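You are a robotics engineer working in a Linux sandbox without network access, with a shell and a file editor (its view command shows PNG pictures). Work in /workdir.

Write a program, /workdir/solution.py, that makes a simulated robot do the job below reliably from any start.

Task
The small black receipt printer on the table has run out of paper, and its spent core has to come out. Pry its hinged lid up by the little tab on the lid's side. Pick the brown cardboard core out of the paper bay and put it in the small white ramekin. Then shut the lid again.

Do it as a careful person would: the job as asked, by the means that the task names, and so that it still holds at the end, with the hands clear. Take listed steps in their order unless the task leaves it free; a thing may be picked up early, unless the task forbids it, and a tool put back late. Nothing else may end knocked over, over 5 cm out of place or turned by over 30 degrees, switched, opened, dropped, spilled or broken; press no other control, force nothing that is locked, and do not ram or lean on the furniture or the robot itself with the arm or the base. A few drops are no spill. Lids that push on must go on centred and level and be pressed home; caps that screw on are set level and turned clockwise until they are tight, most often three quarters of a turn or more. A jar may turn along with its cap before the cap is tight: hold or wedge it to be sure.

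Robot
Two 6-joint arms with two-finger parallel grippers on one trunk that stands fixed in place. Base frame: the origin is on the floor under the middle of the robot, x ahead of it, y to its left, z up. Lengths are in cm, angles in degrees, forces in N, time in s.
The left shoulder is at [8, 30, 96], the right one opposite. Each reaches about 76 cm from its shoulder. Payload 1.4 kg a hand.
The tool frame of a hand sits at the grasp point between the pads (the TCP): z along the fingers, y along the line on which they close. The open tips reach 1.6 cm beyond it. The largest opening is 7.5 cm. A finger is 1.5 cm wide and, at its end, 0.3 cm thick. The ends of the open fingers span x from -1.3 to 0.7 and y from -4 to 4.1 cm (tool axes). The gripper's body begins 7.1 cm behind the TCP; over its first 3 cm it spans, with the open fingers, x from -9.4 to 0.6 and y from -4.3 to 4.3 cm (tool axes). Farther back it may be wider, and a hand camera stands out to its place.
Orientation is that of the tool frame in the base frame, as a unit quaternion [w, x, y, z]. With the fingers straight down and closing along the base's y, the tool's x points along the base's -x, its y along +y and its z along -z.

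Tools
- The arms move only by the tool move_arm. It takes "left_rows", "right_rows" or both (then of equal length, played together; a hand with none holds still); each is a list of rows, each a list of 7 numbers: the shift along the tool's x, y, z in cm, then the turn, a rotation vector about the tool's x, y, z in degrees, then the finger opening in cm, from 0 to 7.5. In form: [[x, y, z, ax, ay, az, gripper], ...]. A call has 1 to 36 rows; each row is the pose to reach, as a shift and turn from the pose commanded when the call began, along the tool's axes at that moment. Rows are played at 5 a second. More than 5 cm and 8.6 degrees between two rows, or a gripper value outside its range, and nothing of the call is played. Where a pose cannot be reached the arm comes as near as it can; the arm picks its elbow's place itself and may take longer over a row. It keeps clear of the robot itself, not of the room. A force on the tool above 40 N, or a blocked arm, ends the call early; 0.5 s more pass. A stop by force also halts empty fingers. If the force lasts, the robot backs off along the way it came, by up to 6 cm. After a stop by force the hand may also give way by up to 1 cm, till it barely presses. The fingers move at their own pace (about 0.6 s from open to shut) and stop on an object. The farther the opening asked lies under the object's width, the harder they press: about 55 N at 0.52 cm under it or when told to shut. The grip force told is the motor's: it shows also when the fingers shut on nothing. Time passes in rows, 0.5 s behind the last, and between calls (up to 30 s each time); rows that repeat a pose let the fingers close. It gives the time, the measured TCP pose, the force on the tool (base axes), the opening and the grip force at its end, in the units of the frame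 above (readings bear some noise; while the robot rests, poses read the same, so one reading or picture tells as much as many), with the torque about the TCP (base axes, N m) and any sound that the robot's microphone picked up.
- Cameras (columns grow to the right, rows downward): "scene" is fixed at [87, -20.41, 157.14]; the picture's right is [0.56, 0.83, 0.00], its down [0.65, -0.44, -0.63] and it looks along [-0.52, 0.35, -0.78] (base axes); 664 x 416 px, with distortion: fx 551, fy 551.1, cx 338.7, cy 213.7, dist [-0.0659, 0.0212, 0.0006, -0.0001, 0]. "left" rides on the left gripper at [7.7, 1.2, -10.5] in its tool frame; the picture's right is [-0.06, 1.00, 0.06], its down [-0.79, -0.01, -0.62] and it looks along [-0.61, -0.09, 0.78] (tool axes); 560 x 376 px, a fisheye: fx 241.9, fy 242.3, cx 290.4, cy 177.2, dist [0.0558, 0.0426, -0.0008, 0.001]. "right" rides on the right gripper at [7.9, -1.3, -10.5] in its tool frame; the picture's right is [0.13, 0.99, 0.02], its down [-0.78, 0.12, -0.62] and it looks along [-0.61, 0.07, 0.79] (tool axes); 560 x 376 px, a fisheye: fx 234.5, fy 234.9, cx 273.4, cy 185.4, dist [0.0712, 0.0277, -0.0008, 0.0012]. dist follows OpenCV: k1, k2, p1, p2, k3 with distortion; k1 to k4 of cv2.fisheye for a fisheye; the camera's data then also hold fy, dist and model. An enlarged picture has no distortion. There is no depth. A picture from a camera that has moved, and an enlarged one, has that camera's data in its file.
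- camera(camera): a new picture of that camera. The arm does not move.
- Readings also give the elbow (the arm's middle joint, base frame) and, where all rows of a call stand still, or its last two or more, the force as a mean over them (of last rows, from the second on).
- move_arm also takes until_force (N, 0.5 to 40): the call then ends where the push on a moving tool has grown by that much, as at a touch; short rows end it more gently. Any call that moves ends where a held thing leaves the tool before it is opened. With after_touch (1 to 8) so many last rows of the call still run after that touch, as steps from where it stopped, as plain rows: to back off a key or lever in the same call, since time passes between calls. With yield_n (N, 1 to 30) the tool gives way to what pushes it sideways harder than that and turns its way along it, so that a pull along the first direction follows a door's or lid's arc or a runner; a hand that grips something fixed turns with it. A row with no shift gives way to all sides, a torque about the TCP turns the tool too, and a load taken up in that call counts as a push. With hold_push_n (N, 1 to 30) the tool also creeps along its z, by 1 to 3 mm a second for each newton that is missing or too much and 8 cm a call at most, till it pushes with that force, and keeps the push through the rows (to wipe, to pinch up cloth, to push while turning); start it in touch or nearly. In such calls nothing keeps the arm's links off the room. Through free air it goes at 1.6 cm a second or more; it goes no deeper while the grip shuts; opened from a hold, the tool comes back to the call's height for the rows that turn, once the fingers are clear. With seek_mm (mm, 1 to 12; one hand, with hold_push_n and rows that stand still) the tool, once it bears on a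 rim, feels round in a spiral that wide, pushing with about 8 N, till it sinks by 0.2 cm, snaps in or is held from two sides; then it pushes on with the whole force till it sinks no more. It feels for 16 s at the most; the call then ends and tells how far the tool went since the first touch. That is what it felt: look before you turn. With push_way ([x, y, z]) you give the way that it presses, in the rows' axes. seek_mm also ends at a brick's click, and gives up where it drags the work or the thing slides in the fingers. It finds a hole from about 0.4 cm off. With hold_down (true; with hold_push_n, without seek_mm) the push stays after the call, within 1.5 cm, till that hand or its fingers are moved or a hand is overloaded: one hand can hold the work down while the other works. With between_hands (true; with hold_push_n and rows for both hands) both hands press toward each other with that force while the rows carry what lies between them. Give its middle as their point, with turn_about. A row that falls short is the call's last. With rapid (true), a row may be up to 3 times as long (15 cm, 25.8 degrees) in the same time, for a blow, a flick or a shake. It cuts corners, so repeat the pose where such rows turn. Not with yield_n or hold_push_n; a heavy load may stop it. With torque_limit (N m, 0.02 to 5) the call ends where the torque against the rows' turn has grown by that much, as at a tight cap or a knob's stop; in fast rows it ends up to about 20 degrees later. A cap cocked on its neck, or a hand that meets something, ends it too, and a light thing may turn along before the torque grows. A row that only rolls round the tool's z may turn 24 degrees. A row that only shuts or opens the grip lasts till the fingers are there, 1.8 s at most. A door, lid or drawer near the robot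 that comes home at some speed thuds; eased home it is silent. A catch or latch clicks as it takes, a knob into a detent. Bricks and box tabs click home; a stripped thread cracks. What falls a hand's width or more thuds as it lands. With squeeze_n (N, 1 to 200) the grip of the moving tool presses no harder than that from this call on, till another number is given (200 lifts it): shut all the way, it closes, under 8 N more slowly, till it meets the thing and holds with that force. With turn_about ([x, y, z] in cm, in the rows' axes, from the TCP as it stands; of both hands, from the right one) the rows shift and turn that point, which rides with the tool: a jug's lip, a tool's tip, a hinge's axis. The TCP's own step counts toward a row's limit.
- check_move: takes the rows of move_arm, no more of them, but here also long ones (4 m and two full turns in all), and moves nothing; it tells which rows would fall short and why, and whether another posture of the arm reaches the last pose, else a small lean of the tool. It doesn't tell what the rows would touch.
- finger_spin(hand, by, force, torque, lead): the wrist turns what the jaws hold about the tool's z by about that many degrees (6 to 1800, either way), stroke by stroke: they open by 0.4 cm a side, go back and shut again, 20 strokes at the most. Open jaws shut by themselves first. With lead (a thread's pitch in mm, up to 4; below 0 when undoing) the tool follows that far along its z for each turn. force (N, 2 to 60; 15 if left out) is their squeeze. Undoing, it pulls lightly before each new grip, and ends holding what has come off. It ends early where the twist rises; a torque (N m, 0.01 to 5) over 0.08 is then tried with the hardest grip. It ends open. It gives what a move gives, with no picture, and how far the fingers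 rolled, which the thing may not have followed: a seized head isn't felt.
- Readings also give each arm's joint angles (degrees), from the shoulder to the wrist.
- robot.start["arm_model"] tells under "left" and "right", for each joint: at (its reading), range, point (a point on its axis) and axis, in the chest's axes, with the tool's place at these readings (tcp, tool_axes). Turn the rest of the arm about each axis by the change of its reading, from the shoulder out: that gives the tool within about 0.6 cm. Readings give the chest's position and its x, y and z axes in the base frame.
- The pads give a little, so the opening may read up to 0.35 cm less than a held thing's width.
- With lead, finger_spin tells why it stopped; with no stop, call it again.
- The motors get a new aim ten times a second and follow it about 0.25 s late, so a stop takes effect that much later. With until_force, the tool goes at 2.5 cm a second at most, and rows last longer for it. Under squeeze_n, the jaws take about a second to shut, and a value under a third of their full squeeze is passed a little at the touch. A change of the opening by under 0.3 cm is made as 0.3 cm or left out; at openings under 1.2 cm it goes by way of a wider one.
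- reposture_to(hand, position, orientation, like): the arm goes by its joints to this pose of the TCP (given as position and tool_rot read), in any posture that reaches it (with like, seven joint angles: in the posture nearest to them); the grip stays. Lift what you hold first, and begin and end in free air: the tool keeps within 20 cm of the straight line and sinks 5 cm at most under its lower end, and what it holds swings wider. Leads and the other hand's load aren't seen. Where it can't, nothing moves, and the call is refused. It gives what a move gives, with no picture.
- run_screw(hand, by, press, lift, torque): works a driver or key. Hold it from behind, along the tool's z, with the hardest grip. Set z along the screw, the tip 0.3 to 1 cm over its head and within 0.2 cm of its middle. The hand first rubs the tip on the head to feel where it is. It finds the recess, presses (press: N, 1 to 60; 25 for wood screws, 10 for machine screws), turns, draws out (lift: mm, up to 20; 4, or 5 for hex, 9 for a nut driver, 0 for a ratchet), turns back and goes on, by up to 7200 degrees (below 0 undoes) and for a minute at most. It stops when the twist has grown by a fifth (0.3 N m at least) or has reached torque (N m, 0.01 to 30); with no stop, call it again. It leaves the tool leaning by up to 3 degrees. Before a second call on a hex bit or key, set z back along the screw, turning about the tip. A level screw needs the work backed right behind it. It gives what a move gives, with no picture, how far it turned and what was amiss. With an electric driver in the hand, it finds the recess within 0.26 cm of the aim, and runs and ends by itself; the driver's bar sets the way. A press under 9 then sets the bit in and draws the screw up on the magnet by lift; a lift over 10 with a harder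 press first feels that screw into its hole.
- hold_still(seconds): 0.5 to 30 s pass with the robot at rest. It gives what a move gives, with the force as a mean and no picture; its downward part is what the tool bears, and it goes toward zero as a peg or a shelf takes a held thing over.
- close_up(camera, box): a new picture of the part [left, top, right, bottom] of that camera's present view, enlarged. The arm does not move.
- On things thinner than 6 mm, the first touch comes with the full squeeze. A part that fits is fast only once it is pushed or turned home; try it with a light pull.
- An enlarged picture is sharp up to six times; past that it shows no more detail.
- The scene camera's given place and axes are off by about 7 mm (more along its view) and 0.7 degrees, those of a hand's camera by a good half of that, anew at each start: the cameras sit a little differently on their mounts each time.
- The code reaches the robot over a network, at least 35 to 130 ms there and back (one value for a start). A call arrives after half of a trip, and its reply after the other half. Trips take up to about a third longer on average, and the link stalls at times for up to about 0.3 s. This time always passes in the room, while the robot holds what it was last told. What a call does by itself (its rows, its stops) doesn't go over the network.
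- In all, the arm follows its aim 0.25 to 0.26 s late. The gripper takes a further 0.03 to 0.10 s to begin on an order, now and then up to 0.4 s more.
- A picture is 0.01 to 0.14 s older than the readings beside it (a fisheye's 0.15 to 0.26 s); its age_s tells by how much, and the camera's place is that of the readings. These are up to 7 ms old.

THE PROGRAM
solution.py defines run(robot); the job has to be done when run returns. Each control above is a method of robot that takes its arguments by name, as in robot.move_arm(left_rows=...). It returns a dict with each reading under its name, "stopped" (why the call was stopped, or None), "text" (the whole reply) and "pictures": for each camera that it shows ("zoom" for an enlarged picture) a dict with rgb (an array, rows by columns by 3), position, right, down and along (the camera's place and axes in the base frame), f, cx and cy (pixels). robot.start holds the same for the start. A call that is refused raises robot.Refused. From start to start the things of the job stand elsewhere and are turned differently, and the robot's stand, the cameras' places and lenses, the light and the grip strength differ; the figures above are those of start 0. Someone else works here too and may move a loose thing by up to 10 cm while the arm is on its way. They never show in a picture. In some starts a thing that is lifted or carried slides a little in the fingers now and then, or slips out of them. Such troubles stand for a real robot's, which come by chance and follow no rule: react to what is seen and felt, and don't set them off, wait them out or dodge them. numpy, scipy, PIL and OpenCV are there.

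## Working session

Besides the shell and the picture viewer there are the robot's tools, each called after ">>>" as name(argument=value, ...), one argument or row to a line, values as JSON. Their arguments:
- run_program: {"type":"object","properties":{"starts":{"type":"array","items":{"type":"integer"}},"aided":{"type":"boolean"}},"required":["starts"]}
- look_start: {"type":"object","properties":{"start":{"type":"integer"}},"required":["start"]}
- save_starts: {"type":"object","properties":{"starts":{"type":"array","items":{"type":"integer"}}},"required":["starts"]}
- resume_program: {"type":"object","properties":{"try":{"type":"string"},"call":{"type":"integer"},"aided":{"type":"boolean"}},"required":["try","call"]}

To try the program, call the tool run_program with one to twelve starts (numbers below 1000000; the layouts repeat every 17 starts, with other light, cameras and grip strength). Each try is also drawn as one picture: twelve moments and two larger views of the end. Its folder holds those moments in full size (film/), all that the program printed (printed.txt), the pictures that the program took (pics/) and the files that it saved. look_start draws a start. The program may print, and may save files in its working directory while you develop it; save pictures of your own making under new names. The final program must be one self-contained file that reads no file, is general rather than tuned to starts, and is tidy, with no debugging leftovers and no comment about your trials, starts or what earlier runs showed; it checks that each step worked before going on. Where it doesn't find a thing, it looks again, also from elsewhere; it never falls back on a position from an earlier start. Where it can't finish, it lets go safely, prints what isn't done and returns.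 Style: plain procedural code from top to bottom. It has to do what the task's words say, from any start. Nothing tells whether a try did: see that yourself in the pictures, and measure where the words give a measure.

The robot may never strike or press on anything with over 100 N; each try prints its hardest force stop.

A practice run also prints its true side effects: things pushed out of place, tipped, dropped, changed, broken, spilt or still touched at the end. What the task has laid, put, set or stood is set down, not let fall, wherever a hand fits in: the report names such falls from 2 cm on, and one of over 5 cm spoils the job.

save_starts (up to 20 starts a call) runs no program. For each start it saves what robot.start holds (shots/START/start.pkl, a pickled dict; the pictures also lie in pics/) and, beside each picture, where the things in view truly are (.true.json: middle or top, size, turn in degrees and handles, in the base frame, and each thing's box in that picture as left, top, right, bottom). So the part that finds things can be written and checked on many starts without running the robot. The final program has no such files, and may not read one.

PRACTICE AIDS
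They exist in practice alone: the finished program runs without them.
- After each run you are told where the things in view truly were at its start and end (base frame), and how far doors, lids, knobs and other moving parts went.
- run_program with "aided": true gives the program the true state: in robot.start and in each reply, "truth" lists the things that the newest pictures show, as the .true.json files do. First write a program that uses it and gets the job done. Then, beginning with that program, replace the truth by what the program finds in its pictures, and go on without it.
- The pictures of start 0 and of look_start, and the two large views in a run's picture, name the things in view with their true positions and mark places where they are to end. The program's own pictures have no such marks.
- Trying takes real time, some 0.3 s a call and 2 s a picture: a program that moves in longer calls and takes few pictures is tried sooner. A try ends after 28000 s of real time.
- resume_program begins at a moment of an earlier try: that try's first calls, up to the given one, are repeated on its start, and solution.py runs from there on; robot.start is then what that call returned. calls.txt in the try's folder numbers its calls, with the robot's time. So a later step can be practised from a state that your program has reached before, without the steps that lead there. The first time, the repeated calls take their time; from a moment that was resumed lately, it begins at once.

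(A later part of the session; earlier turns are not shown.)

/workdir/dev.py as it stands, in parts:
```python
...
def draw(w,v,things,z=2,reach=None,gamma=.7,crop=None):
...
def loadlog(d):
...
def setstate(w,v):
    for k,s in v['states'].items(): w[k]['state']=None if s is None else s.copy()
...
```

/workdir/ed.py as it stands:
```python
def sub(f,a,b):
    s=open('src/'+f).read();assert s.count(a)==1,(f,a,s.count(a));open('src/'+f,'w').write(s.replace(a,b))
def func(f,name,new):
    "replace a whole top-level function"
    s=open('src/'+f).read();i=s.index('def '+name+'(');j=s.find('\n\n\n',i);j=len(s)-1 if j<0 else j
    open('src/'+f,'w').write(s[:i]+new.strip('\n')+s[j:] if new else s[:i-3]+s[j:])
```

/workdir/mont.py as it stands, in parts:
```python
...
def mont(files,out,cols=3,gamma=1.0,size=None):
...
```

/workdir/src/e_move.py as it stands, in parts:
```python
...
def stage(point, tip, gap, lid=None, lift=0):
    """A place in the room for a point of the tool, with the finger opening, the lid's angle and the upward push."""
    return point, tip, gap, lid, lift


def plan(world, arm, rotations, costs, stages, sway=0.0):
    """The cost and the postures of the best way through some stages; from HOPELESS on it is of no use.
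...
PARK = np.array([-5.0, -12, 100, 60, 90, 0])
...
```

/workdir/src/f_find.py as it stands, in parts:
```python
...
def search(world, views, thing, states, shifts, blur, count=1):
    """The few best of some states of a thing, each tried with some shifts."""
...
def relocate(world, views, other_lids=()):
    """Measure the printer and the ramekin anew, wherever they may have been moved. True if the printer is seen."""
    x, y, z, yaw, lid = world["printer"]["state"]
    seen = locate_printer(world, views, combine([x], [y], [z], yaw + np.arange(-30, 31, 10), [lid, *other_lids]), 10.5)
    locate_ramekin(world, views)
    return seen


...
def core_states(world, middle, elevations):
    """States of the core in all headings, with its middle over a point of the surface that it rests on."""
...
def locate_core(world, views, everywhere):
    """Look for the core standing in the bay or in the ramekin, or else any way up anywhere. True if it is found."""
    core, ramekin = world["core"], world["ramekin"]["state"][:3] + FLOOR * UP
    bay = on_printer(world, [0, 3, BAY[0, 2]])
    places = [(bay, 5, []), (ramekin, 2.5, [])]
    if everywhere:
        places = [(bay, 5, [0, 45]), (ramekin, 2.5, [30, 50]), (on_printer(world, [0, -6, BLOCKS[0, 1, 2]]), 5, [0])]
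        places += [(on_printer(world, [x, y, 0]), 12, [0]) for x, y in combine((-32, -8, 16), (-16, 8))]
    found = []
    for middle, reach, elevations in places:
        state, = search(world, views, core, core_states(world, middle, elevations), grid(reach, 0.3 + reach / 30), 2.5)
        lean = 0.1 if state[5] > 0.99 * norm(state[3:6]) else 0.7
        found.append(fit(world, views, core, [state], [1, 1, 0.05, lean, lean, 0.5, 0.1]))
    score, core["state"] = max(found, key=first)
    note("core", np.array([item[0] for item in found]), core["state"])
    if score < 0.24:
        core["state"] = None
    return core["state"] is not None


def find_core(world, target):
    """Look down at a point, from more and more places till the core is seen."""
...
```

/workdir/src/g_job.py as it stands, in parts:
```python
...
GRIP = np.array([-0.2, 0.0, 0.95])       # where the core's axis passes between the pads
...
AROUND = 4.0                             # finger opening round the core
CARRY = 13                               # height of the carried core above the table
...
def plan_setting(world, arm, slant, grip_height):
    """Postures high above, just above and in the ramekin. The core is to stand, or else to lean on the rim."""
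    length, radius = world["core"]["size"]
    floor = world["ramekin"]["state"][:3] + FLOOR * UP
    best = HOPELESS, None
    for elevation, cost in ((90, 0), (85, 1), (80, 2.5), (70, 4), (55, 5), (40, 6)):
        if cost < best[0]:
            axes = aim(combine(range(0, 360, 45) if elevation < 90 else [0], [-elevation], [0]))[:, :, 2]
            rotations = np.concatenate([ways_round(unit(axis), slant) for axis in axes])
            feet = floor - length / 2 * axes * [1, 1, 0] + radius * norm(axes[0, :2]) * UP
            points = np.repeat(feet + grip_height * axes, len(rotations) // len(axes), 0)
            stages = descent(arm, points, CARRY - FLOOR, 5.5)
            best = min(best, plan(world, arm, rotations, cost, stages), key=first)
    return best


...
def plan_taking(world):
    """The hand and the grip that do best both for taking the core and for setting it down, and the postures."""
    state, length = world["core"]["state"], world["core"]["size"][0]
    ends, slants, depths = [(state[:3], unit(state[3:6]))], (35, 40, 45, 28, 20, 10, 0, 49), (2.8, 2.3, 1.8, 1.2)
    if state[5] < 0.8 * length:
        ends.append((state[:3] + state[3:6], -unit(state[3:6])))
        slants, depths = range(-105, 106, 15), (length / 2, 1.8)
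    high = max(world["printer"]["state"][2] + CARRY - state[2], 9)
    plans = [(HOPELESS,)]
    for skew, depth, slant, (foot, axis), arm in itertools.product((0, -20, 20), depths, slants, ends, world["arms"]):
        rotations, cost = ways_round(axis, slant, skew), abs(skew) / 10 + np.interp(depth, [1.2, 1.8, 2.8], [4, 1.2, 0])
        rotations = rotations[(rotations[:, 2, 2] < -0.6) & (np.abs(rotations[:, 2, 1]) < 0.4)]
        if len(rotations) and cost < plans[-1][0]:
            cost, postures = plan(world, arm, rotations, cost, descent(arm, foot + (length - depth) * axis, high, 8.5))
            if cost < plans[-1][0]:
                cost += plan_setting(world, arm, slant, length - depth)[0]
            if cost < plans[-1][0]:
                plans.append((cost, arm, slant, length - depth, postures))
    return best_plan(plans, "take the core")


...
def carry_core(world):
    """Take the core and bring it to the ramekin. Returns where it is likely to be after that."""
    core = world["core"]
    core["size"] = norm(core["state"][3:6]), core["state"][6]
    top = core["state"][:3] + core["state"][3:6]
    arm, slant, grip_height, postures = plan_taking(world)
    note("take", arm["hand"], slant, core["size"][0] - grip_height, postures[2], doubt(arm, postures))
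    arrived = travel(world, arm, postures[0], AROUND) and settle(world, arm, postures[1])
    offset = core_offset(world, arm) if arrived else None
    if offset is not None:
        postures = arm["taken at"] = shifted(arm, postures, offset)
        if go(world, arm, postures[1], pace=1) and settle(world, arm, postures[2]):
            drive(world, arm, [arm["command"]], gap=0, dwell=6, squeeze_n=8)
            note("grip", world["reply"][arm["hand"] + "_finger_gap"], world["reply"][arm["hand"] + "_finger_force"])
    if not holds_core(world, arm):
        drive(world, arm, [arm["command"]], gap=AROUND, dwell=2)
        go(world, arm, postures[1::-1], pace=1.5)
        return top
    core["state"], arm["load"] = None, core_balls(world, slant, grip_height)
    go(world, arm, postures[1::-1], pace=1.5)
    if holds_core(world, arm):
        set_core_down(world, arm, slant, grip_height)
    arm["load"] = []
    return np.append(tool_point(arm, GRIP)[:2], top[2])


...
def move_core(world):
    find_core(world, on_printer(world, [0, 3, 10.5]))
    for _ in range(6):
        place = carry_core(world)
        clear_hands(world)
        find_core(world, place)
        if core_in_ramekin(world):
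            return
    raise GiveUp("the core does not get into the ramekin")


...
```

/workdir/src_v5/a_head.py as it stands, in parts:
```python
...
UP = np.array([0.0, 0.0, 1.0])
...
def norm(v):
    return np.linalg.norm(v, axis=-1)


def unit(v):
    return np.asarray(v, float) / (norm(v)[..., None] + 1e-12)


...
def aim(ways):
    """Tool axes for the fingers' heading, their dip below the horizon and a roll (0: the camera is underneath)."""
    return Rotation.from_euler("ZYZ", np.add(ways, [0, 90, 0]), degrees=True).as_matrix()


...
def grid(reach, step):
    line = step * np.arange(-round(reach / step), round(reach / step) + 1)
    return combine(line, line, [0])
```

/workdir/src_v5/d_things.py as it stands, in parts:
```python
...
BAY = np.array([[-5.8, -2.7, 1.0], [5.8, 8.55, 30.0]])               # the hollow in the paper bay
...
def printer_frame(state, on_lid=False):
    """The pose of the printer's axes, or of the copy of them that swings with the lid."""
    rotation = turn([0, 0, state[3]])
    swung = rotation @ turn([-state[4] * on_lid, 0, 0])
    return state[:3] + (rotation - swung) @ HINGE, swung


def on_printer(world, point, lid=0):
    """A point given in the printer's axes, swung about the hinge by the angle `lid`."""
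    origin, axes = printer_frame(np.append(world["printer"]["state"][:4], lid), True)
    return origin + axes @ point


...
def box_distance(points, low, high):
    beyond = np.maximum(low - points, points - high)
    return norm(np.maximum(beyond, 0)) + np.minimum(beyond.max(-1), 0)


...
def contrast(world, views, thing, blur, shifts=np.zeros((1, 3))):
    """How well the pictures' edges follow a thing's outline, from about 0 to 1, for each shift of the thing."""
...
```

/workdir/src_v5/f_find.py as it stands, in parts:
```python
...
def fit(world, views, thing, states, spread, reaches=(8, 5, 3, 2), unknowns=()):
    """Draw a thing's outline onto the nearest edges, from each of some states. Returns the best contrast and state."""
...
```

```bash
cd /workdir && export OMP_NUM_THREADS=1 OPENBLAS_NUM_THREADS=1 && python3 - <<'E'
from ed import *
func('g_job.py','descent','''
def descent(world, arm, points, high, above):
    """Stages that bring the grip down to a point.

    Higher up the arm reaches less far, so they curve toward it, but in the bay they keep off the walls.
    """
    back = unit((arm["points"][0] - points) * [1, 1, 0])
    origin, axes = printer_frame(world["printer"]["state"])
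    way = (np.array([points + rise * UP + rise ** 2 / 40 * back for rise in (high, above, 0)]) - origin) @ axes
    if box_distance(way[-1], *BAY).max() < 0:
        way = np.clip(way, np.minimum(BAY[0] + 2.7, way[-1]), np.maximum(BAY[1] - 2.7, way[-1]))
    return [stage(point, GRIP, AROUND) for point in origin + way @ axes.T]
''')
sub('g_job.py','descent(arm, points, CARRY','descent(world, arm, points, CARRY')
sub('g_job.py','''            cost, postures = plan(world, arm, rotations, cost, descent(arm, foot + (length - depth) * axis, high, 8.5))
''','''            stages = descent(world, arm, foot + (length - depth) * axis, high, 8.5)
            cost, postures = plan(world, arm, rotations, cost, stages)
''')
E
cat > t52.py <<'E'
from dev import *
import re
def corecases(pat,odd=True):
    for d in sorted(glob.glob('runs/'+pat)):
        w,V=loadlog(d[5:]);N=[l for l in open(d+'/notes.txt') if ' core [' in l];last=0;size=None
        for l in N:
            i=int(re.search(r' v(\d+) ',l)[1]);f=[float(x) for x in re.findall(r'-?\d+\.?\d*',l.split('] [')[1].split(']')[0])]
            if i-last>2: a=i-2
            last=i;vs=V[a:i];setstate(w,vs[-1]);size=size or (norm(np.array(f[3:6])),f[6]);w['core']['size']=size
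            t=vs[-1]['true']['spent roll core'];R=vs[-1]['true']['ramekin']['centre'];w['ramekin']['state'][:2]=R[:2]
            yield d[-3:],i,w,vs,t
if __name__=='__main__':
  T=[((1.3,0,-.8),0),((1.3,0,-.8),.6),((.5,1.2,-1.3),0),((0,2,-1.7),0),((0,3,-2.6),0),((1,1.5,-2.2),0),((.5,1.2,-1.3),.5)]
  for n,i,w,vs,t in corecases(sys.argv[1]):
    c=np.array(t['centre']);o,ax=printer_frame(w['printer']['state']);lc=(c-o)@ax
    if len(vs)>4 or t['tilt']>5 and len(vs)<4: continue
    C=w['core'];L,r=C['size'];C['tint'],C['glare']=T[2];relocate(w,vs)
    A=[aim([h,t['tilt']-90,0])[:,2] for h in range(0,360,10 if t['tilt']>3 else 360)]
    st=search(w,vs,C,[(*c-L/2*a,*L*a,r) for a in A],grid(.6,.3),2);_,s=fit(w,vs,C,st,[1,1,.1,.3,.3,.2,.02]);out=[]
    sh=grid(20,.7)+(w['printer']['state'][2]+1.1-s[2])*UP
    for C['tint'],C['glare'] in T:
        C['state']=s;a=contrast(w,vs,C,1)[0];b=[]
        for h in range(0,180,30):
            C['state']=np.array([*s[:3],*L*aim([h+w['printer']['state'][3],0,0])[:,2],r]);b.append(contrast(w,vs,C,1,sh[norm(sh+s[:3]+C['state'][3:6]/2-c)>7]).max())
        out.append('%.2f/%.2f'%(a,max(b)))
    print(n,i,len(vs),lc.round(),t['tilt'],*out,flush=True)
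E
python3 t52.py '025_start40[024]' > o1.txt & python3 t52.py '025_start40[567]' > o2.txt; wait; cat o1.txt o2.txt
```

```text
400 29 2 [-0.  3.  5.] 0 0.54/0.17 0.56/0.17 0.52/0.19 0.50/0.19 0.53/0.21 0.51/0.11 0.53/0.19
400 32 2 [-0. -0.  5.] 0 0.50/0.17 0.50/0.17 0.47/0.16 0.43/0.15 0.46/0.15 0.39/0.11 0.47/0.16
400 39 4 [-21.   5.   4.] 53 0.43/0.11 0.44/0.11 0.40/0.10 0.33/0.09 0.35/0.09 0.31/0.09 0.40/0.10
402 25 2 [-0.  3.  5.] 0 0.56/0.13 0.56/0.15 0.53/0.12 0.49/0.10 0.53/0.12 0.50/0.11 0.54/0.12
402 27 4 [-0.  3.  5.] 0 0.60/0.15 0.60/0.15 0.57/0.11 0.52/0.09 0.56/0.10 0.53/0.11 0.57/0.12
402 30 2 [-12.  -3.   4.] 0 0.43/0.15 0.43/0.15 0.44/0.14 0.44/0.12 0.47/0.13 0.39/0.12 0.44/0.14
402 32 4 [-12.  -3.   4.] 0 0.41/0.08 0.43/0.08 0.42/0.07 0.42/0.08 0.45/0.08 0.37/0.07 0.44/0.08
402 37 2 [-16.  -6.   4.] 0 0.39/0.12 0.40/0.12 0.39/0.11 0.38/0.10 0.43/0.11 0.39/0.10 0.39/0.11
404 29 2 [-0.  3.  5.] 0 0.54/0.17 0.55/0.17 0.52/0.16 0.48/0.14 0.51/0.16 0.47/0.12 0.53/0.17
404 34 4 [ 3. -1.  5.] 19 0.41/0.22 0.41/0.22 0.38/0.22 0.34/0.20 0.35/0.22 0.29/0.18 0.38/0.22
405 25 2 [-0.  3.  5.] 0 0.55/0.14 0.57/0.14 0.53/0.14 0.50/0.12 0.53/0.14 0.50/0.13 0.54/0.14
405 30 4 [-9.  0.  1.] 90 0.38/0.08 0.40/0.09 0.40/0.08 0.41/0.07 0.45/0.08 0.46/0.08 0.41/0.09
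406 25 2 [-0.  3.  5.] 0 0.51/0.19 0.53/0.19 0.50/0.17 0.47/0.13 0.50/0.12 0.49/0.11 0.51/0.17
406 28 2 [-8.  2.  4.] 0 0.56/0.16 0.56/0.16 0.56/0.15 0.54/0.12 0.58/0.13 0.52/0.11 0.56/0.15
406 30 4 [-8.  2.  4.] 0 0.58/0.10 0.58/0.11 0.59/0.10 0.57/0.09 0.60/0.09 0.54/0.07 0.59/0.10
406 35 2 [-15.   7.   4.] 0 0.46/0.12 0.47/0.12 0.44/0.12 0.38/0.11 0.39/0.12 0.28/0.11 0.44/0.12
407 25 2 [-0.  3.  5.] 0 0.58/0.20 0.59/0.20 0.57/0.20 0.54/0.19 0.57/0.20 0.54/0.16 0.57/0.20
407 30 4 [-13. -10.   1.] 90 0.53/0.09 0.54/0.10 0.55/0.10 0.56/0.09 0.60/0.09 0.59/0.06 0.55/0.10
407 35 4 [-10. -12.   1.] 90 0.61/0.10 0.61/0.10 0.62/0.09 0.61/0.08 0.66/0.08 0.62/0.08 0.62/0.09
407 40 2 [-15.   2.   4.] 0 0.40/0.07 0.42/0.08 0.38/0.07 0.31/0.07 0.32/0.07 0.28/0.04 0.39/0.08
```

```bash
cd /workdir && export OMP_NUM_THREADS=1 OPENBLAS_NUM_THREADS=1 && grep -h ' core \[' runs/02[0145]*/notes.txt | sed -E 's/.* core \[([^]]*)\].*/\1/' | awk 'NF==2{m=$1>$2?$1:$2; if(m>0.15)print m}' | sort -n | head -8 | tr '\n' ' '; python3 - <<'E'
from ed import *
sub('f_find.py','''        lean = 0.1 if state[5] > 0.99 * norm(state[3:6]) else 0.7
        found.append(fit(world, views, core, [state], [1, 1, 0.05, lean, lean, 0.5, 0.1]))
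''','''        lean, rise, radius = 0.1 + 0.08 * norm(state[3:5]), 0.02 + 0.06 * state[5], 0.003 if everywhere else 0.1
        found.append(fit(world, views, core, [state], [1, 1, 0.05, lean, lean, rise, radius]))
''')
sub('f_find.py','(bay, 5, [0, 45])','(bay, 5, [0, 45, 68])')
sub('f_find.py','if score < 0.24:','if score < 0.26:')
sub('g_job.py','''    core["size"] = norm(core["state"][3:6]), core["state"][6]
''','')
sub('g_job.py','''    find_core(world, on_printer(world, [0, 3, 10.5]))
''','''    core = world["core"]
    find_core(world, on_printer(world, [0, 3, 10.5]))
    core["size"] = norm(core["state"][3:6]), core["state"][6]
''')
E
cat > t53.py <<'E'
from t52 import *
for pat in sys.argv[1:]:
  for n,i,w,vs,t in corecases(pat):
    if len(vs)!=4 and not (n=='411' and i>30): continue
    t0=time.time();relocate(w,vs);ok=locate_core(w,vs,len(vs)>2);s=w['core']['state'];o='%s %d tilt %d %.0fs '%(n,i,t['tilt'],time.time()-t0)
    if ok:
        o+='%.2f err %s el %.0f '%(contrast(w,vs,w['core'],1)[0],s[:3]+s[3:6]/2-t['centre'],np.degrees(np.arcsin(unit(s[3:6])[2])))
        for a in w['arms']: a['read']=PARK.copy();a['load']=[]
        try: a,sl,gh,p=plan_taking(w);o+='%s %d d%.1f %s'%(a['hand'],sl,w['core']['size'][0]-gh,hd(a,p[2],w['printer']['state'][3]))
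        except GiveUp: o+='no plan'
    print(o,flush=True)
E
python3 t53.py '025_start40[024]' 020_start103 025_start411 > o1.txt & python3 t53.py '025_start40[5679]' > o2.txt; wait; cat o1.txt o2.txt
```

```text
0.22 0.27 0.31 0.32 0.33 0.33 0.35 0.35 400 39 tilt 53 17s 0.45 err [ 0.12 -0.2   0.11] el 37 left 30 d1.8 (116, 65, 149)
402 27 tilt 0 12s 0.55 err [ 0.22  0.08 -0.43] el 90 no plan
402 32 tilt 0 14s 0.41 err [0.16 0.17 0.19] el 90 right 35 d2.8 (61, 55, 0)
404 34 tilt 19 12s 0.41 err [ 0.23 -0.13 -0.07] el 72 no plan
103 35 tilt 44 15s 0.57 err [ 0.26  0.01 -0.01] el 46 left 45 d1.8 (15, 42, 32)
411 32 tilt 0 1s 0.47 err [ 0.05 -0.23  0.02] el 90 no plan
405 30 tilt 90 16s 
406 30 tilt 0 14s 0.59 err [ 0.11  0.11 -0.02] el 90 left 49 d2.8 (21, 41, 1)
407 30 tilt 90 13s 0.44 err [0.23 0.02 0.02] el -0 right 60 d1.8 (60, 59, -164)
407 35 tilt 90 14s 0.52 err [ 0.13  0.13 -0.08] el -0 right 60 d3.7 (65, 60, 180)
409 39 tilt 38 12s 0.54 err [0.1  0.02 0.01] el 53 left 45 d1.8 (12, 39, 22)
```

```bash
cd /workdir && export OMP_NUM_THREADS=1 OPENBLAS_NUM_THREADS=1 && cat > t54.py <<'E'
from t52 import *
for n,i,w,vs,t in corecases('025_start405'):
    if len(vs)!=4: continue
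    os.environ['NOTE']='1';relocate(w,vs);print([v['play'] for v in vs]);C=w['core'];print(C['size'],t)
    for blur in (2.5,1.5):
      st=search(w,vs,C,core_states(w,on_printer(w,[-8,8,0]),[0]),grid(12,.7),blur,3)
      for s in st:
        C['state']=s;print(blur,s,contrast(w,vs,C,blur),contrast(w,vs,C,1),fit(w,vs,C,[s],[1,1,.05,.7,.7,.02,.003]),fit(w,vs,C,[s],[1,1,.3,.7,.7,.02,.003],(5,3,2)))
    break
E
python3 t54.py
```

```text
    printer 0.41 [ 57.07  -5.92  75.29 -88.52  94.17]
    ramekin [0.43 0.49] [51.86 10.31 75.3  -0.01  0.    4.04  4.23]
[array([ 0.07, -0.11, -0.08, -0.01,  0.08, -0.11]), array([ 0.04, -0.09, -0.15, -0.12, -0.02, -0.01]), array([-0.  , -0.01, -0.02, -0.02, -0.01,  0.06]), array([-0.05, -0.04, -0.  ,  0.04,  0.04, -0.02])]
(np.float64(7.840975704591871), 1.15) {'name': 'spent roll core', 'centre': [56.9, 3.5, 76.4], 'size': [2.3, 2.3, 7.8], 'yaw': 67.0, 'tilt': 90, 'foot_top_z': [74.7, 78.0]}
2.5 [60.95  2.67 76.44 -7.57  2.03  0.    1.15] [0.24] [0.19] (np.float64(0.2366948502181374), array([60.73,  1.92, 76.46, -7.09,  3.05,  0.  ,  1.15])) (np.float64(0.22213999327958053), array([61.08,  2.5 , 76.16, -7.35,  2.57,  0.  ,  1.15]))
2.5 [ 76.76 -10.73  76.44   0.     7.84   0.     1.15] [0.1] [0.07] (np.float64(-0.04342510458624191), array([ 78.44, -10.99,  76.45,   0.02,   7.33,   0.  ,   1.15])) (np.float64(0.07990908380080665), array([ 76.7 , -11.03,  76.47,   0.1 ,   7.44,  -0.  ,   1.15]))
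2.5 [60.55  1.73 76.44 -6.79  3.92  0.    1.15] [0.17] [0.14] (np.float64(0.23830410575990293), array([60.72,  1.81, 76.45, -7.05,  3.34,  0.  ,  1.15])) (np.float64(0.24707279640821805), array([60.59,  1.86, 76.7 , -6.96,  3.3 ,  0.  ,  1.15]))
1.5 [60.95  2.67 76.44 -7.57  2.03  0.    1.15] [0.21] [0.19] (np.float64(0.2366948502181374), array([60.73,  1.92, 76.46, -7.09,  3.05,  0.  ,  1.15])) (np.float64(0.22213999327958053), array([61.08,  2.5 , 76.16, -7.35,  2.57,  0.  ,  1.15]))
1.5 [ 76.76 -10.73  76.44   0.     7.84   0.     1.15] [0.08] [0.07] (np.float64(-0.04342510458624191), array([ 78.44, -10.99,  76.45,   0.02,   7.33,   0.  ,   1.15])) (np.float64(0.07990908380080665), array([ 76.7 , -11.03,  76.47,   0.1 ,   7.44,  -0.  ,   1.15]))
1.5 [60.55  1.73 76.44 -6.79  3.92  0.    1.15] [0.16] [0.14] (np.float64(0.23830410575990293), array([60.72,  1.81, 76.45, -7.05,  3.34,  0.  ,  1.15])) (np.float64(0.24707279640821805), array([60.59,  1.86, 76.7 , -6.96,  3.3 ,  0.  ,  1.15]))
```

```bash
cd /workdir && export OMP_NUM_THREADS=1 OPENBLAS_NUM_THREADS=1 && cat > t54.py <<'E'
from t52 import *
for n,i,w,vs,t in corecases('025_start405'):
    if len(vs)!=4: continue
    relocate(w,vs);C=w['core']
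    for C['tint'] in ((1.3,0,-.8),(.8,1,-1.4),(.5,1.2,-1.3),(.7,1.7,-2),(1,2,-2.6)):
      s,=search(w,vs,C,core_states(w,on_printer(w,[-8,8,0]),[0]),grid(12,.7),2.5)
      print(C['tint'],s,*fit(w,vs,C,[s],[1,1,.05,.7,.7,.02,.003]),*fit(w,vs,C,[s],[1,1,.3,.7,.7,.02,.003],(5,3,2)))
    C['tint']=(.7,1.7,-2);fit(w,vs,C,[s],[1,1,.05,.7,.7,.02,.003])
    mont([draw(w,v,[C],4,3,.7,(380,330)) for v in vs],'v/m.png',4)
    break
E
python3 t54.py
```

```text
(1.3, 0, -0.8) [60.95  2.67 76.44 -7.57  2.03  0.    1.15] 0.2366948502181374 [60.73  1.92 76.46 -7.09  3.05  0.    1.15] 0.22213999327958053 [61.08  2.5  76.16 -7.35  2.57  0.    1.15]
(0.8, 1, -1.4) [60.95  2.67 76.44 -7.57  2.03  0.    1.15] 0.25009285740035103 [60.71  1.89 76.47 -7.04  3.08  0.    1.15] 0.2707497095558065 [60.46  1.99 76.93 -6.87  2.98 -0.    1.15]
(0.5, 1.2, -1.3) [60.95  2.67 76.44 -7.57  2.03  0.    1.15] 0.2375966843046545 [60.71  1.89 76.47 -7.04  3.06  0.    1.15] 0.25871576385855044 [60.46  1.98 76.91 -6.86  2.98 -0.    1.15]
(0.7, 1.7, -2) [60.95  2.67 76.44 -7.57  2.03  0.    1.15] 0.2637721558245249 [60.7   1.89 76.48 -6.98  3.06  0.01  1.15] 0.28939089556044073 [60.41  2.   76.95 -6.8   2.96 -0.    1.15]
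(1, 2, -2.6) [60.95  2.67 76.44 -7.57  2.03  0.    1.15] 0.28954787492783673 [60.68  1.94 76.48 -6.93  3.04  0.    1.15] 0.30835118617684076 [60.38  2.04 76.97 -6.74  2.93  0.    1.15]
```

View /workdir/v/m.png

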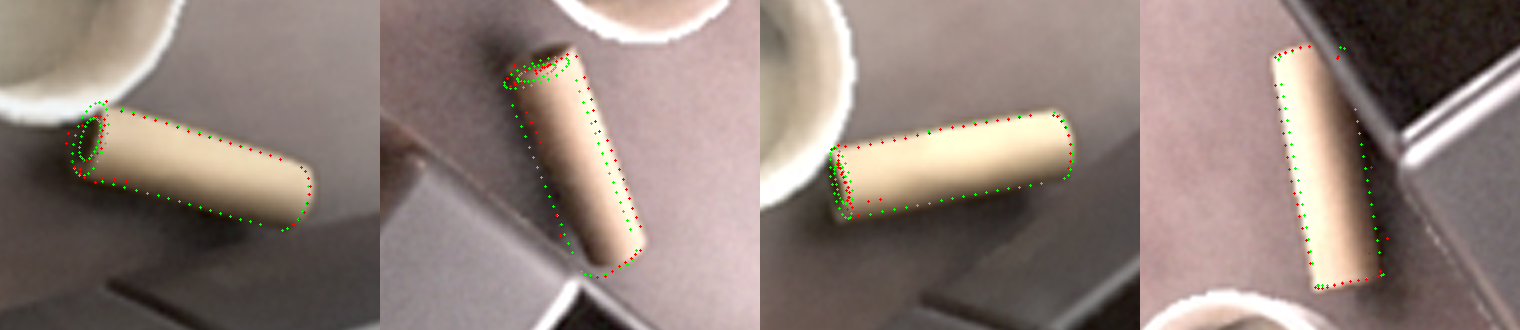

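```bash
cd /workdir && ls && wc -l src/* && cat src/a_head.py src/b_arm.py src/c_cam.py
```

```text
an1.py
an2.py
an3.py
an4.py
an5.py
ba.py
cam.py
dev.py
ed.py
emb.py
fake.py
kin.py
mk.sh
mont.py
nt.sh
o1.txt
o2.txt
o3.txt
pics
runs
shots
sm.sh
solution.py
src
src_v1
src_v2
src_v3
src_v4
src_v5
start0
sv.py
t1.py
t10.py
t11.py
t12.py
t13.py
t14.py
t15.py
t16.py
t17.py
t18.py
t19.py
t2.py
t20.py
t21.py
t22.py
t23.py
t24.py
t25.py
t26.py
t27.py
t28.py
t29.py
t3.py
t30.py
t31.py
t32.py
t33.py
t34.py
t35.py
t36.py
t37.py
t38.py
t39.py
t4.py
t40.py
t41.py
t42.py
t43.py
t44.py
t45.py
t46.py
t47.py
t48.py
t48.sh
t49.py
t5.py
t50.py
t51.py
t52.py
t53.py
t54.py
t6.py
t7.py
t8.py
t9.py
tr.py
v
   80 src/a_head.py
  136 src/b_arm.py
  149 src/c_cam.py
  148 src/d_things.py
  191 src/e_move.py
  216 src/f_find.py
  340 src/g_job.py
   22 src/x1.py
   17 src/x2.py
   12 src/x3.py
   20 src/x4.py
   70 src/x5.py
   13 src/x6.py
   17 src/x7.py
   14 src/x8.py
   39 src/x_dev.py
   38 src/x_fault.py
   61 src/xlib.py
    7 src/xw.py
 1590 total
"""Take the spent core out of the receipt printer, put it in the ramekin and shut the lid again.

The joint readings are some degrees off, so each arm first calibrates itself from its own camera's
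pictures. Things are found by fitting their outlines to the pictures. Moves are planned against a
model of the hands and the things, and touch is felt as the lag of the soft arm behind its command.
Lengths are in cm and angles in degrees. A pose is a pair of a position and a rotation matrix.
"""
import contextlib
import itertools

import cv2
import numpy as np
from scipy.spatial.distance import cdist
from scipy.spatial.transform import Rotation

HANDS = ("left", "right")
SIDE = {"left": 1, "right": -1}
UP = np.array([0.0, 0.0, 1.0])
WIDE = 7.5                               # largest finger opening
JOINTS = [0, 1, 3, 4, 5, 6]              # the readings that belong to real joints
HOPELESS = 100.0                         # the cost of a plan that cannot be carried out


class GiveUp(Exception):
    """A step could not be done."""


def first(item):
    return item[0]


# ---------------------------------------------------------------- geometry

def norm(v):
    return np.linalg.norm(v, axis=-1)


def unit(v):
    return np.asarray(v, float) / (norm(v)[..., None] + 1e-12)


def dot(a, b):
    return (a * b).sum(-1)


def turn(vector):
    """Rotation matrices of rotation vectors."""
    return Rotation.from_rotvec(np.radians(vector)).as_matrix()


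def turn_of(matrix):
    """Rotation vectors of rotation matrices."""
    return np.degrees(Rotation.from_matrix(matrix).as_rotvec())


def spin(matrix, v):
    return (matrix @ np.asarray(v, float)[..., None])[..., 0]


def bearing(v):
    return np.degrees(np.arctan2(v[1], v[0]))


def aim(ways):
    """Tool axes for the fingers' heading, their dip below the horizon and a roll (0: the camera is underneath)."""
    return Rotation.from_euler("ZYZ", np.add(ways, [0, 90, 0]), degrees=True).as_matrix()


def aim_along(way):
    return aim([bearing(way), -np.degrees(np.arcsin(unit(way)[2])), 0])


def combine(*values):
    return np.array(list(itertools.product(*values)), float)


def grid(reach, step):
    line = step * np.arange(-round(reach / step), round(reach / step) + 1)
    return combine(line, line, [0])


# ---------------------------------------------------------------- arm model

def read_arm(start, hand, trunk):
    """All that is known of one arm. offset, base, mount and the trunk's tilt are errors that calibration finds."""
    model = start["arm_model"][hand]
    chest, axes = np.array(start["chest position"]), np.array(start["chest axes"])
    position, rotation = read_pose(start, hand)
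    picture = start["pictures"][hand]
    return {
        "hand": hand,
        "at": np.array(model["at"])[JOINTS],
        "range": np.array(model["range"])[JOINTS].T + [[1, 1, 22, 1, 8, 1], [-1, -1, -1, -1, -8, -1]],
        "points": np.array(model["point"])[JOINTS] @ axes + chest,
        "axes": unit(np.array(model["axis"])[JOINTS] @ axes),
        "tcp": np.array(model["tcp"]) @ axes + chest,
        "tool": turn(turn_of((np.array(model["tool_axes"]) @ axes).T)),
        "eye": (picture["position"] - position) @ rotation,
        "eye_axes": turn(turn_of(rotation.T @ picture_axes(picture))),
        "offset": np.zeros(6),
        "base": np.zeros(3),
        "mount": np.zeros(6),
        "trunk": trunk,
        "read": np.array(start[hand + "_joint angles"])[JOINTS],
        "command": None,                 # the joint readings last commanded
        "unsure": False,                 # whether a move has ended short of that command
        "gap": WIDE,
        "load": [],                      # balls that cover what the hand holds
        "sweep": [],                     # postures that the other arm has to keep clear of
    }


def other_arm(world, arm):
    return world["right" if arm is world["left"] else "left"]


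def read_pose(reply, hand):
    return np.array(reply[hand + "_position"]), Rotation.from_quat(np.roll(reply[hand + "_tool_rot"], -1)).as_matrix()


def picture_axes(picture):
    return np.array([picture["right"], picture["down"], picture["along"]]).T


def chain(arm, angles):
    """Tool position and axes, and the joints' points and axes, for one posture or many."""
    angles, tilt = np.asarray(angles, float), turn(arm["trunk"]["tilt"])
    rotation, shift = np.broadcast_to(tilt, angles.shape[:-1] + (3, 3)), arm["base"] + arm["tcp"] - tilt @ arm["tcp"]
    points, axes = [], []
    for j, (point, axis) in enumerate(zip(arm["points"], arm["axes"])):
        points.append(rotation @ point + shift)
        axes.append(rotation @ axis)
        rotation = rotation @ turn(np.multiply.outer(angles[..., j] - arm["at"][j], axis))
        shift = points[-1] - rotation @ point
    return rotation @ arm["tcp"] + shift, rotation @ arm["tool"], np.stack(points, -2), np.stack(axes, -2)


def limits(arm):
    """The range of true joint angles in which their readings are in range, too."""
    return arm["range"] + [np.maximum(arm["offset"], 0), np.minimum(arm["offset"], 0)]


def solve(arm, position, rotation, seed=None):
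    """Joint angles for one pose or many, and whether they reach it."""
    position = np.asarray(position, float)
    if seed is None:
        seed = np.broadcast_to([0.0, 35, 80, 0, 90, 0], position.shape[:-1] + (6,)).copy()
        seed[..., 0] = -SIDE[arm["hand"]] * bearing((position - arm["points"][0]).T)
        seed[..., 3] = -np.degrees(np.arcsin(np.clip(rotation[..., 2, 2], -1, 1))) - 25
    angles = np.array(seed, float)
    low, high = limits(arm)
    for _ in range(40):
        p, r, points, axes = chain(arm, angles)
        miss = np.concatenate([position - p, 0.35 * turn_of(rotation @ np.swapaxes(r, -1, -2))], -1)
        if norm(miss).max() < 0.003:
            break
        rates = np.concatenate([np.cross(axes, p[..., None, :] - points), 20 * axes], -1)
        normal = rates @ np.swapaxes(rates, -1, -2) + 0.5 * np.eye(6)
        step = np.degrees(np.linalg.solve(normal, rates @ miss[..., None]))[..., 0]
        angles = np.clip(angles + step / np.maximum(1, np.abs(step).max(-1, keepdims=True) / 15), low, high)
    return angles, norm(miss) < 0.05


def misreading(arm, angles):
    """True joint angles less their readings: the offsets and the sag under the hand's weight."""
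    p, r, points, axes = chain(arm, angles)
    lever = dot(axes, np.cross((p + r @ [-4.4, 0, -10])[..., None, :] - points, -UP))
    return arm["offset"] + lever * [0, 0.014, 0.006, 0.03, 0.06, 0]


def doubt(arm, angles):
    """The largest joint turn that the arm's base and tilt amount to. From about 10 on, the calibration is poor."""
    points, axes = chain(arm, angles)[2:]
    rates = np.concatenate([np.cross(axes, arm["tcp"] - points), axes], -1)
    return np.abs(np.append(np.degrees(arm["base"]), arm["trunk"]["tilt"]) @ np.linalg.pinv(rates)).max(-1)


def posture(arm):
    """The true joint angles now."""
    return arm["read"] + misreading(arm, arm["read"])


def tool_point(arm, tip):
    """Where a point of the tool truly is now."""
    position, rotation = chain(arm, posture(arm))[:2]
    return position + rotation @ tip


def strain(arm, angles, tip, force):
    """How far the soft joints have to be commanded beyond a posture for a point of the tool to press with a force."""
    p, r, points, axes = chain(arm, angles)
    return np.cross(axes, (p + r @ tip)[..., None, :] - points) @ force / [140, 140, 140, 17.5, 17.5, 17.5]


def utmost(arm, angles, tip):
    """The upright force at which the hand lags so far behind its command that the robot takes the arm for blocked."""
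    return 34 / norm((strain(arm, angles, tip, UP)[..., None] * chain(arm, angles)[3]).sum(-2))


def arm_balls(arm, angles, gap):
    """Balls that cover the hand and the forearm: their centres, their radii and the room wanted around them."""
    balls = list(arm["load"])
    for z in np.linspace(1.4, -6.4, 12):
        radius = np.interp(z, [-6.4, -3, -1.2, 1.6], [1.45, 0.75, 0.38, 0.15])
        width = np.interp(z, [-5.4, -4.2, -2.8, -0.6, 1.6], [9.4, 6.2, 4.2, 2.35, 0.5])
        balls += [(x, side * (gap / 2 + radius), z, radius, 0.5)
                  for x in np.linspace(0.65 - radius, radius - width, 3) for side in (-1, 1)]
        balls += [(0.5, side * (gap / 2 + 1.85 * radius), z, 0.1, 0.5) for side in (-1, 1) if radius > 0.5]
    balls += [(x, y, -8.3, 1.5, 1.2) for x in (-8.3, -5.7, -3.1, -0.5) for y in (-3.2, -1, 1, 3.2)]
    balls += [(-4.4, 0, z, 3.1, 1.5) for z in (-11, -14.5, -18)] + [(x, 0, -12.4, 1.2, 1.2) for x in (0, 2, 4, 6)]
    balls += [(*arm["eye"] - back * arm["eye_axes"][:, 2], radius, 1.2) for back, radius in ((1, 0.9), (2.2, 1.7))]
    balls = np.array(balls)
    p, r, points, axes = chain(arm, angles)
    links = [points[..., 4, :] - 3 * axes[..., 4, :], *np.linspace(points[..., 3, :], points[..., 2, :], 6)]
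    centres = np.concatenate([p[..., None, :] + balls[:, :3] @ np.swapaxes(r, -1, -2), np.stack(links, -2)], -2)
    return centres, np.append(balls[:, 3], [4.0] * 7), np.append(balls[:, 4], [2.0] * 7)


# ---------------------------------------------------------------- cameras

def lens(picture, points):
    """Pixels of points given in the axes of a hand's fisheye camera."""
    x, y, z = np.moveaxis(points, -1, 0)
    radius = np.hypot(x, y) + 1e-9
    out = np.arctan2(radius, z)
    scale = out * np.polyval([*picture["dist"][::-1], 1], out ** 2) / radius
    return np.stack([picture["cx"] + picture["f"] * x * scale, picture["cy"] + picture["fy"] * y * scale], -1)


def sight_lines(picture, pixels):
    """Unit vectors, in the camera's axes, that pixels look along."""
    angles = np.linspace(0, 1.5, 1500)
    table = lens(picture, np.stack([np.sin(angles), 0 * angles, np.cos(angles)], -1))[:, 0] - picture["cx"]
    flat = (pixels - [picture["cx"], picture["cy"]]) * [1, picture["f"] / picture["fy"]]
    out = np.interp(norm(flat), table, angles)[..., None]
    return np.concatenate([unit(flat) * np.sin(out), np.cos(out)], -1)


def camera_pose(view):
    """The true pose of the camera that took a view."""
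    arm = view["arm"]
    p, r = chain(arm, view["read"] + arm["offset"] + view["play"])[:2]
    r = r @ turn(arm["mount"][3:])
    return p + r @ (arm["eye"] + arm["mount"][:3]), r @ arm["eye_axes"]


def project(view, points):
    position, rotation = view["pose"]
    return lens(view["picture"], (points - position) @ rotation)


def sample(image, pixels):
    """An image's values at any array of pixels; 0 outside it."""
    flat = np.clip(pixels, -9, 9999).reshape(-1, 2).astype(np.float32)
    grid = np.resize(flat, (len(flat) // 1000 + 1, 1000, 2))
    values = cv2.remap(image, grid, None, cv2.INTER_LINEAR).reshape((-1,) + image.shape[2:])
    return values[:len(flat)].reshape(pixels.shape[:-1] + image.shape[2:])


def look(world, arm):
    """A new picture from a hand, with all that is needed to measure in it. clear is 0 where the robot is in the way."""
    picture = world["robot"].camera(camera=arm["hand"])["pictures"][arm["hand"]]
    view = {"arm": arm, "picture": picture, "read": posture(arm) - arm["offset"], "play": np.zeros(6),
            "tone": cv2.GaussianBlur(picture["rgb"] + np.float32(25), (0, 0), 0.7)}
    view["pose"] = camera_pose(view)
    clear = view["clear"] = np.zeros(picture["rgb"].shape[:2], np.float32)
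    rows, columns = np.indices(clear.shape)
    clear[4:-4, 4:-4] = np.hypot(columns - picture["cx"], rows - picture["cy"])[4:-4, 4:-4] < 1.12 * picture["f"]
    finger = np.array([[1.1, -0.4, 2], [1.1, 0.8, 2], [1.1, 2.4, -4], [1.1, -0.4, -4], [1.1, 3, -7], [-1, -0.4, 2],
                       [-9.8, -0.4, -4], [-9.8, 0, -9]]) + [0, arm["gap"] / 2, 0]
    for part in (finger, finger * [1, -1, 1], combine((-9.8, 1), (-4.6, 4.6), (-5.6, -12))):
        corners = lens(picture, (part - arm["eye"]) @ arm["eye_axes"])
        cv2.fillConvexPoly(clear, cv2.convexHull(corners.astype(np.int32)), 0)
    other = other_arm(world, arm)
    load = list(zip(*arm_balls(arm, posture(arm), arm["gap"])))[:len(arm["load"])]
    for centre, radius, _ in load + list(zip(*arm_balls(other, posture(other), other["gap"]))):
        if (centre - view["pose"][0]) @ view["pose"][1][:, 2] > radius:
            corners = project(view, centre + radius * unit(combine(*[(-1, 0, 1)] * 3)))
            cv2.fillConvexPoly(clear, cv2.convexHull(corners.astype(np.int32)), 0)
    return view


def seat_camera(arm, views):
    """Correct the camera's place on the hand by the outline of the open fingers, which all its views share."""
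    corners = np.array([[0.65, 5.32, -3], [0.65, 4.55, -1.2], [0.65, 4.31, 0], [0.65, 4.04, 1.57], [0.65, 3.78, 1.57],
                        [-0.52, 3.78, 1.6], [-1.36, 3.78, 0.7], [-2.31, 3.78, -0.6], [-3.74, 3.78, -2.8]])
    points = np.linspace(corners[:-1], corners[1:], 6, endpoint=False).reshape(-1, 3)
    points = np.concatenate([points, points * [1, -1, 1]])
    edges = sum(norm(np.dstack(np.gradient(view["tone"].mean(2) ** 0.5))) ** 0.5 for view in views)
    for step in (0.12, 0.015):
        eyes = arm["eye"] + step * combine(*[range(-12, 13)] * 3)
        pixels = lens(views[0]["picture"], (points - eyes[:, None]) @ arm["eye_axes"])
        arm["eye"] = eyes[sample(edges, pixels).sum(1).argmax()]
    for view in views:
        view["pose"] = camera_pose(view)


def match_views(views):
    """Pairs of views with the sight lines to the spots of the room that both show."""
    finder = cv2.SIFT_create(1500, 3, 0.02, 10, 1.6, cv2.CV_32F, True)
    found, pairs = [], []
    for view in views:
        grey = cv2.createCLAHE(2.0, (6, 4)).apply(cv2.cvtColor(view["picture"]["rgb"], cv2.COLOR_RGB2GRAY))
        spots, marks = finder.detectAndCompute(grey, view["clear"].astype(np.uint8))
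        if len(spots) > 10:
            lines = sight_lines(view["picture"], np.array([spot.pt for spot in spots]))
            found.append((view, lines, np.sqrt(marks / marks.sum(1, keepdims=True))))
    for (a, lines_a, marks_a), (b, lines_b, marks_b) in itertools.combinations(found, 2):
        unlike = 1 - marks_a @ marks_b.T
        best, closest = unlike.argmin(1), np.partition(unlike, 1, 1)
        good = (unlike.argmin(0)[best] == np.arange(len(best))) & (closest[:, 0] < 0.55 * closest[:, 1])
        if good.sum() > 12:
            keep = np.flatnonzero(good)[::good.sum() // 100 + 1]
            pairs.append((a, b, lines_a[keep], lines_b[best[keep]]))
    return pairs


def match_misses(a, b, lines_a, lines_b):
    """By how many pixels matched sight lines fail to meet."""
    base = unit(b["pose"][0] - a["pose"][0])
    skew = np.array([[0, -base[2], base[1]], [base[2], 0, -base[0]], [-base[1], base[0], 0]])
    essential = a["pose"][1].T @ skew @ b["pose"][1]
    across_a, across_b = lines_a @ essential, lines_b @ essential.T
    return 240 * dot(across_a, lines_b) / np.sqrt(dot(across_a, across_a) + dot(across_b, across_b) + 1e-6)


def adjust(unknowns, terms, scale):
    """One robust least-squares step.

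    unknowns: (owner, key, prior value, prior spread) of each array to be improved in place.
    terms: (function, arguments); the function gives misses in pixels, and those far over `scale` are ignored.
    """
    values = np.concatenate([owner[key] for owner, key, _, _ in unknowns])
    priors = np.concatenate([prior + 0 * owner[key] for owner, key, prior, _ in unknowns])
    firmness = np.concatenate([spread for _, _, _, spread in unknowns]) ** -2.0
    views = {id(a): a for _, arguments in terms for a in arguments if isinstance(a, dict) and "pose" in a}.values()
    misses = [function(*arguments) for function, arguments in terms]
    ends = np.cumsum([0] + [len(miss) for miss in misses])
    rates = []
    for owner, key, _, _ in unknowns:
        moved = [view for view in views if id(owner) in map(id, (view, view["arm"], view["arm"]["trunk"]))]
        changed = {id(item) for item in moved + [owner]}
        poses = [view["pose"] for view in moved]
        for k in range(len(owner[key])):
            owner[key][k] += 1e-3
            for view in moved:
                view["pose"] = camera_pose(view)
            rates.append(np.zeros(ends[-1]))
            for n, (function, arguments) in enumerate(terms):
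                if changed.intersection(map(id, arguments)):
                    rates[-1][ends[n]:ends[n + 1]] = (function(*arguments) - misses[n]) / 1e-3
            owner[key][k] -= 1e-3
        for view, pose in zip(moved, poses):
            view["pose"] = pose
    rates, misses = np.array(rates), np.concatenate(misses)
    step = 0 * values
    for width in np.geomspace(scale, max(1, scale / 4), 10):
        weighted = rates / (width + (misses + step @ rates) ** 2 / width) ** 2
        pull = weighted @ misses + firmness * (values - priors)
        step = -np.linalg.solve(weighted @ rates.T + np.diag(firmness), pull)
    values += step
    for owner, key, _, _ in unknowns:
        owner[key], values = np.split(values, [len(owner[key])])
    for view in views:
        view["pose"] = camera_pose(view)
```

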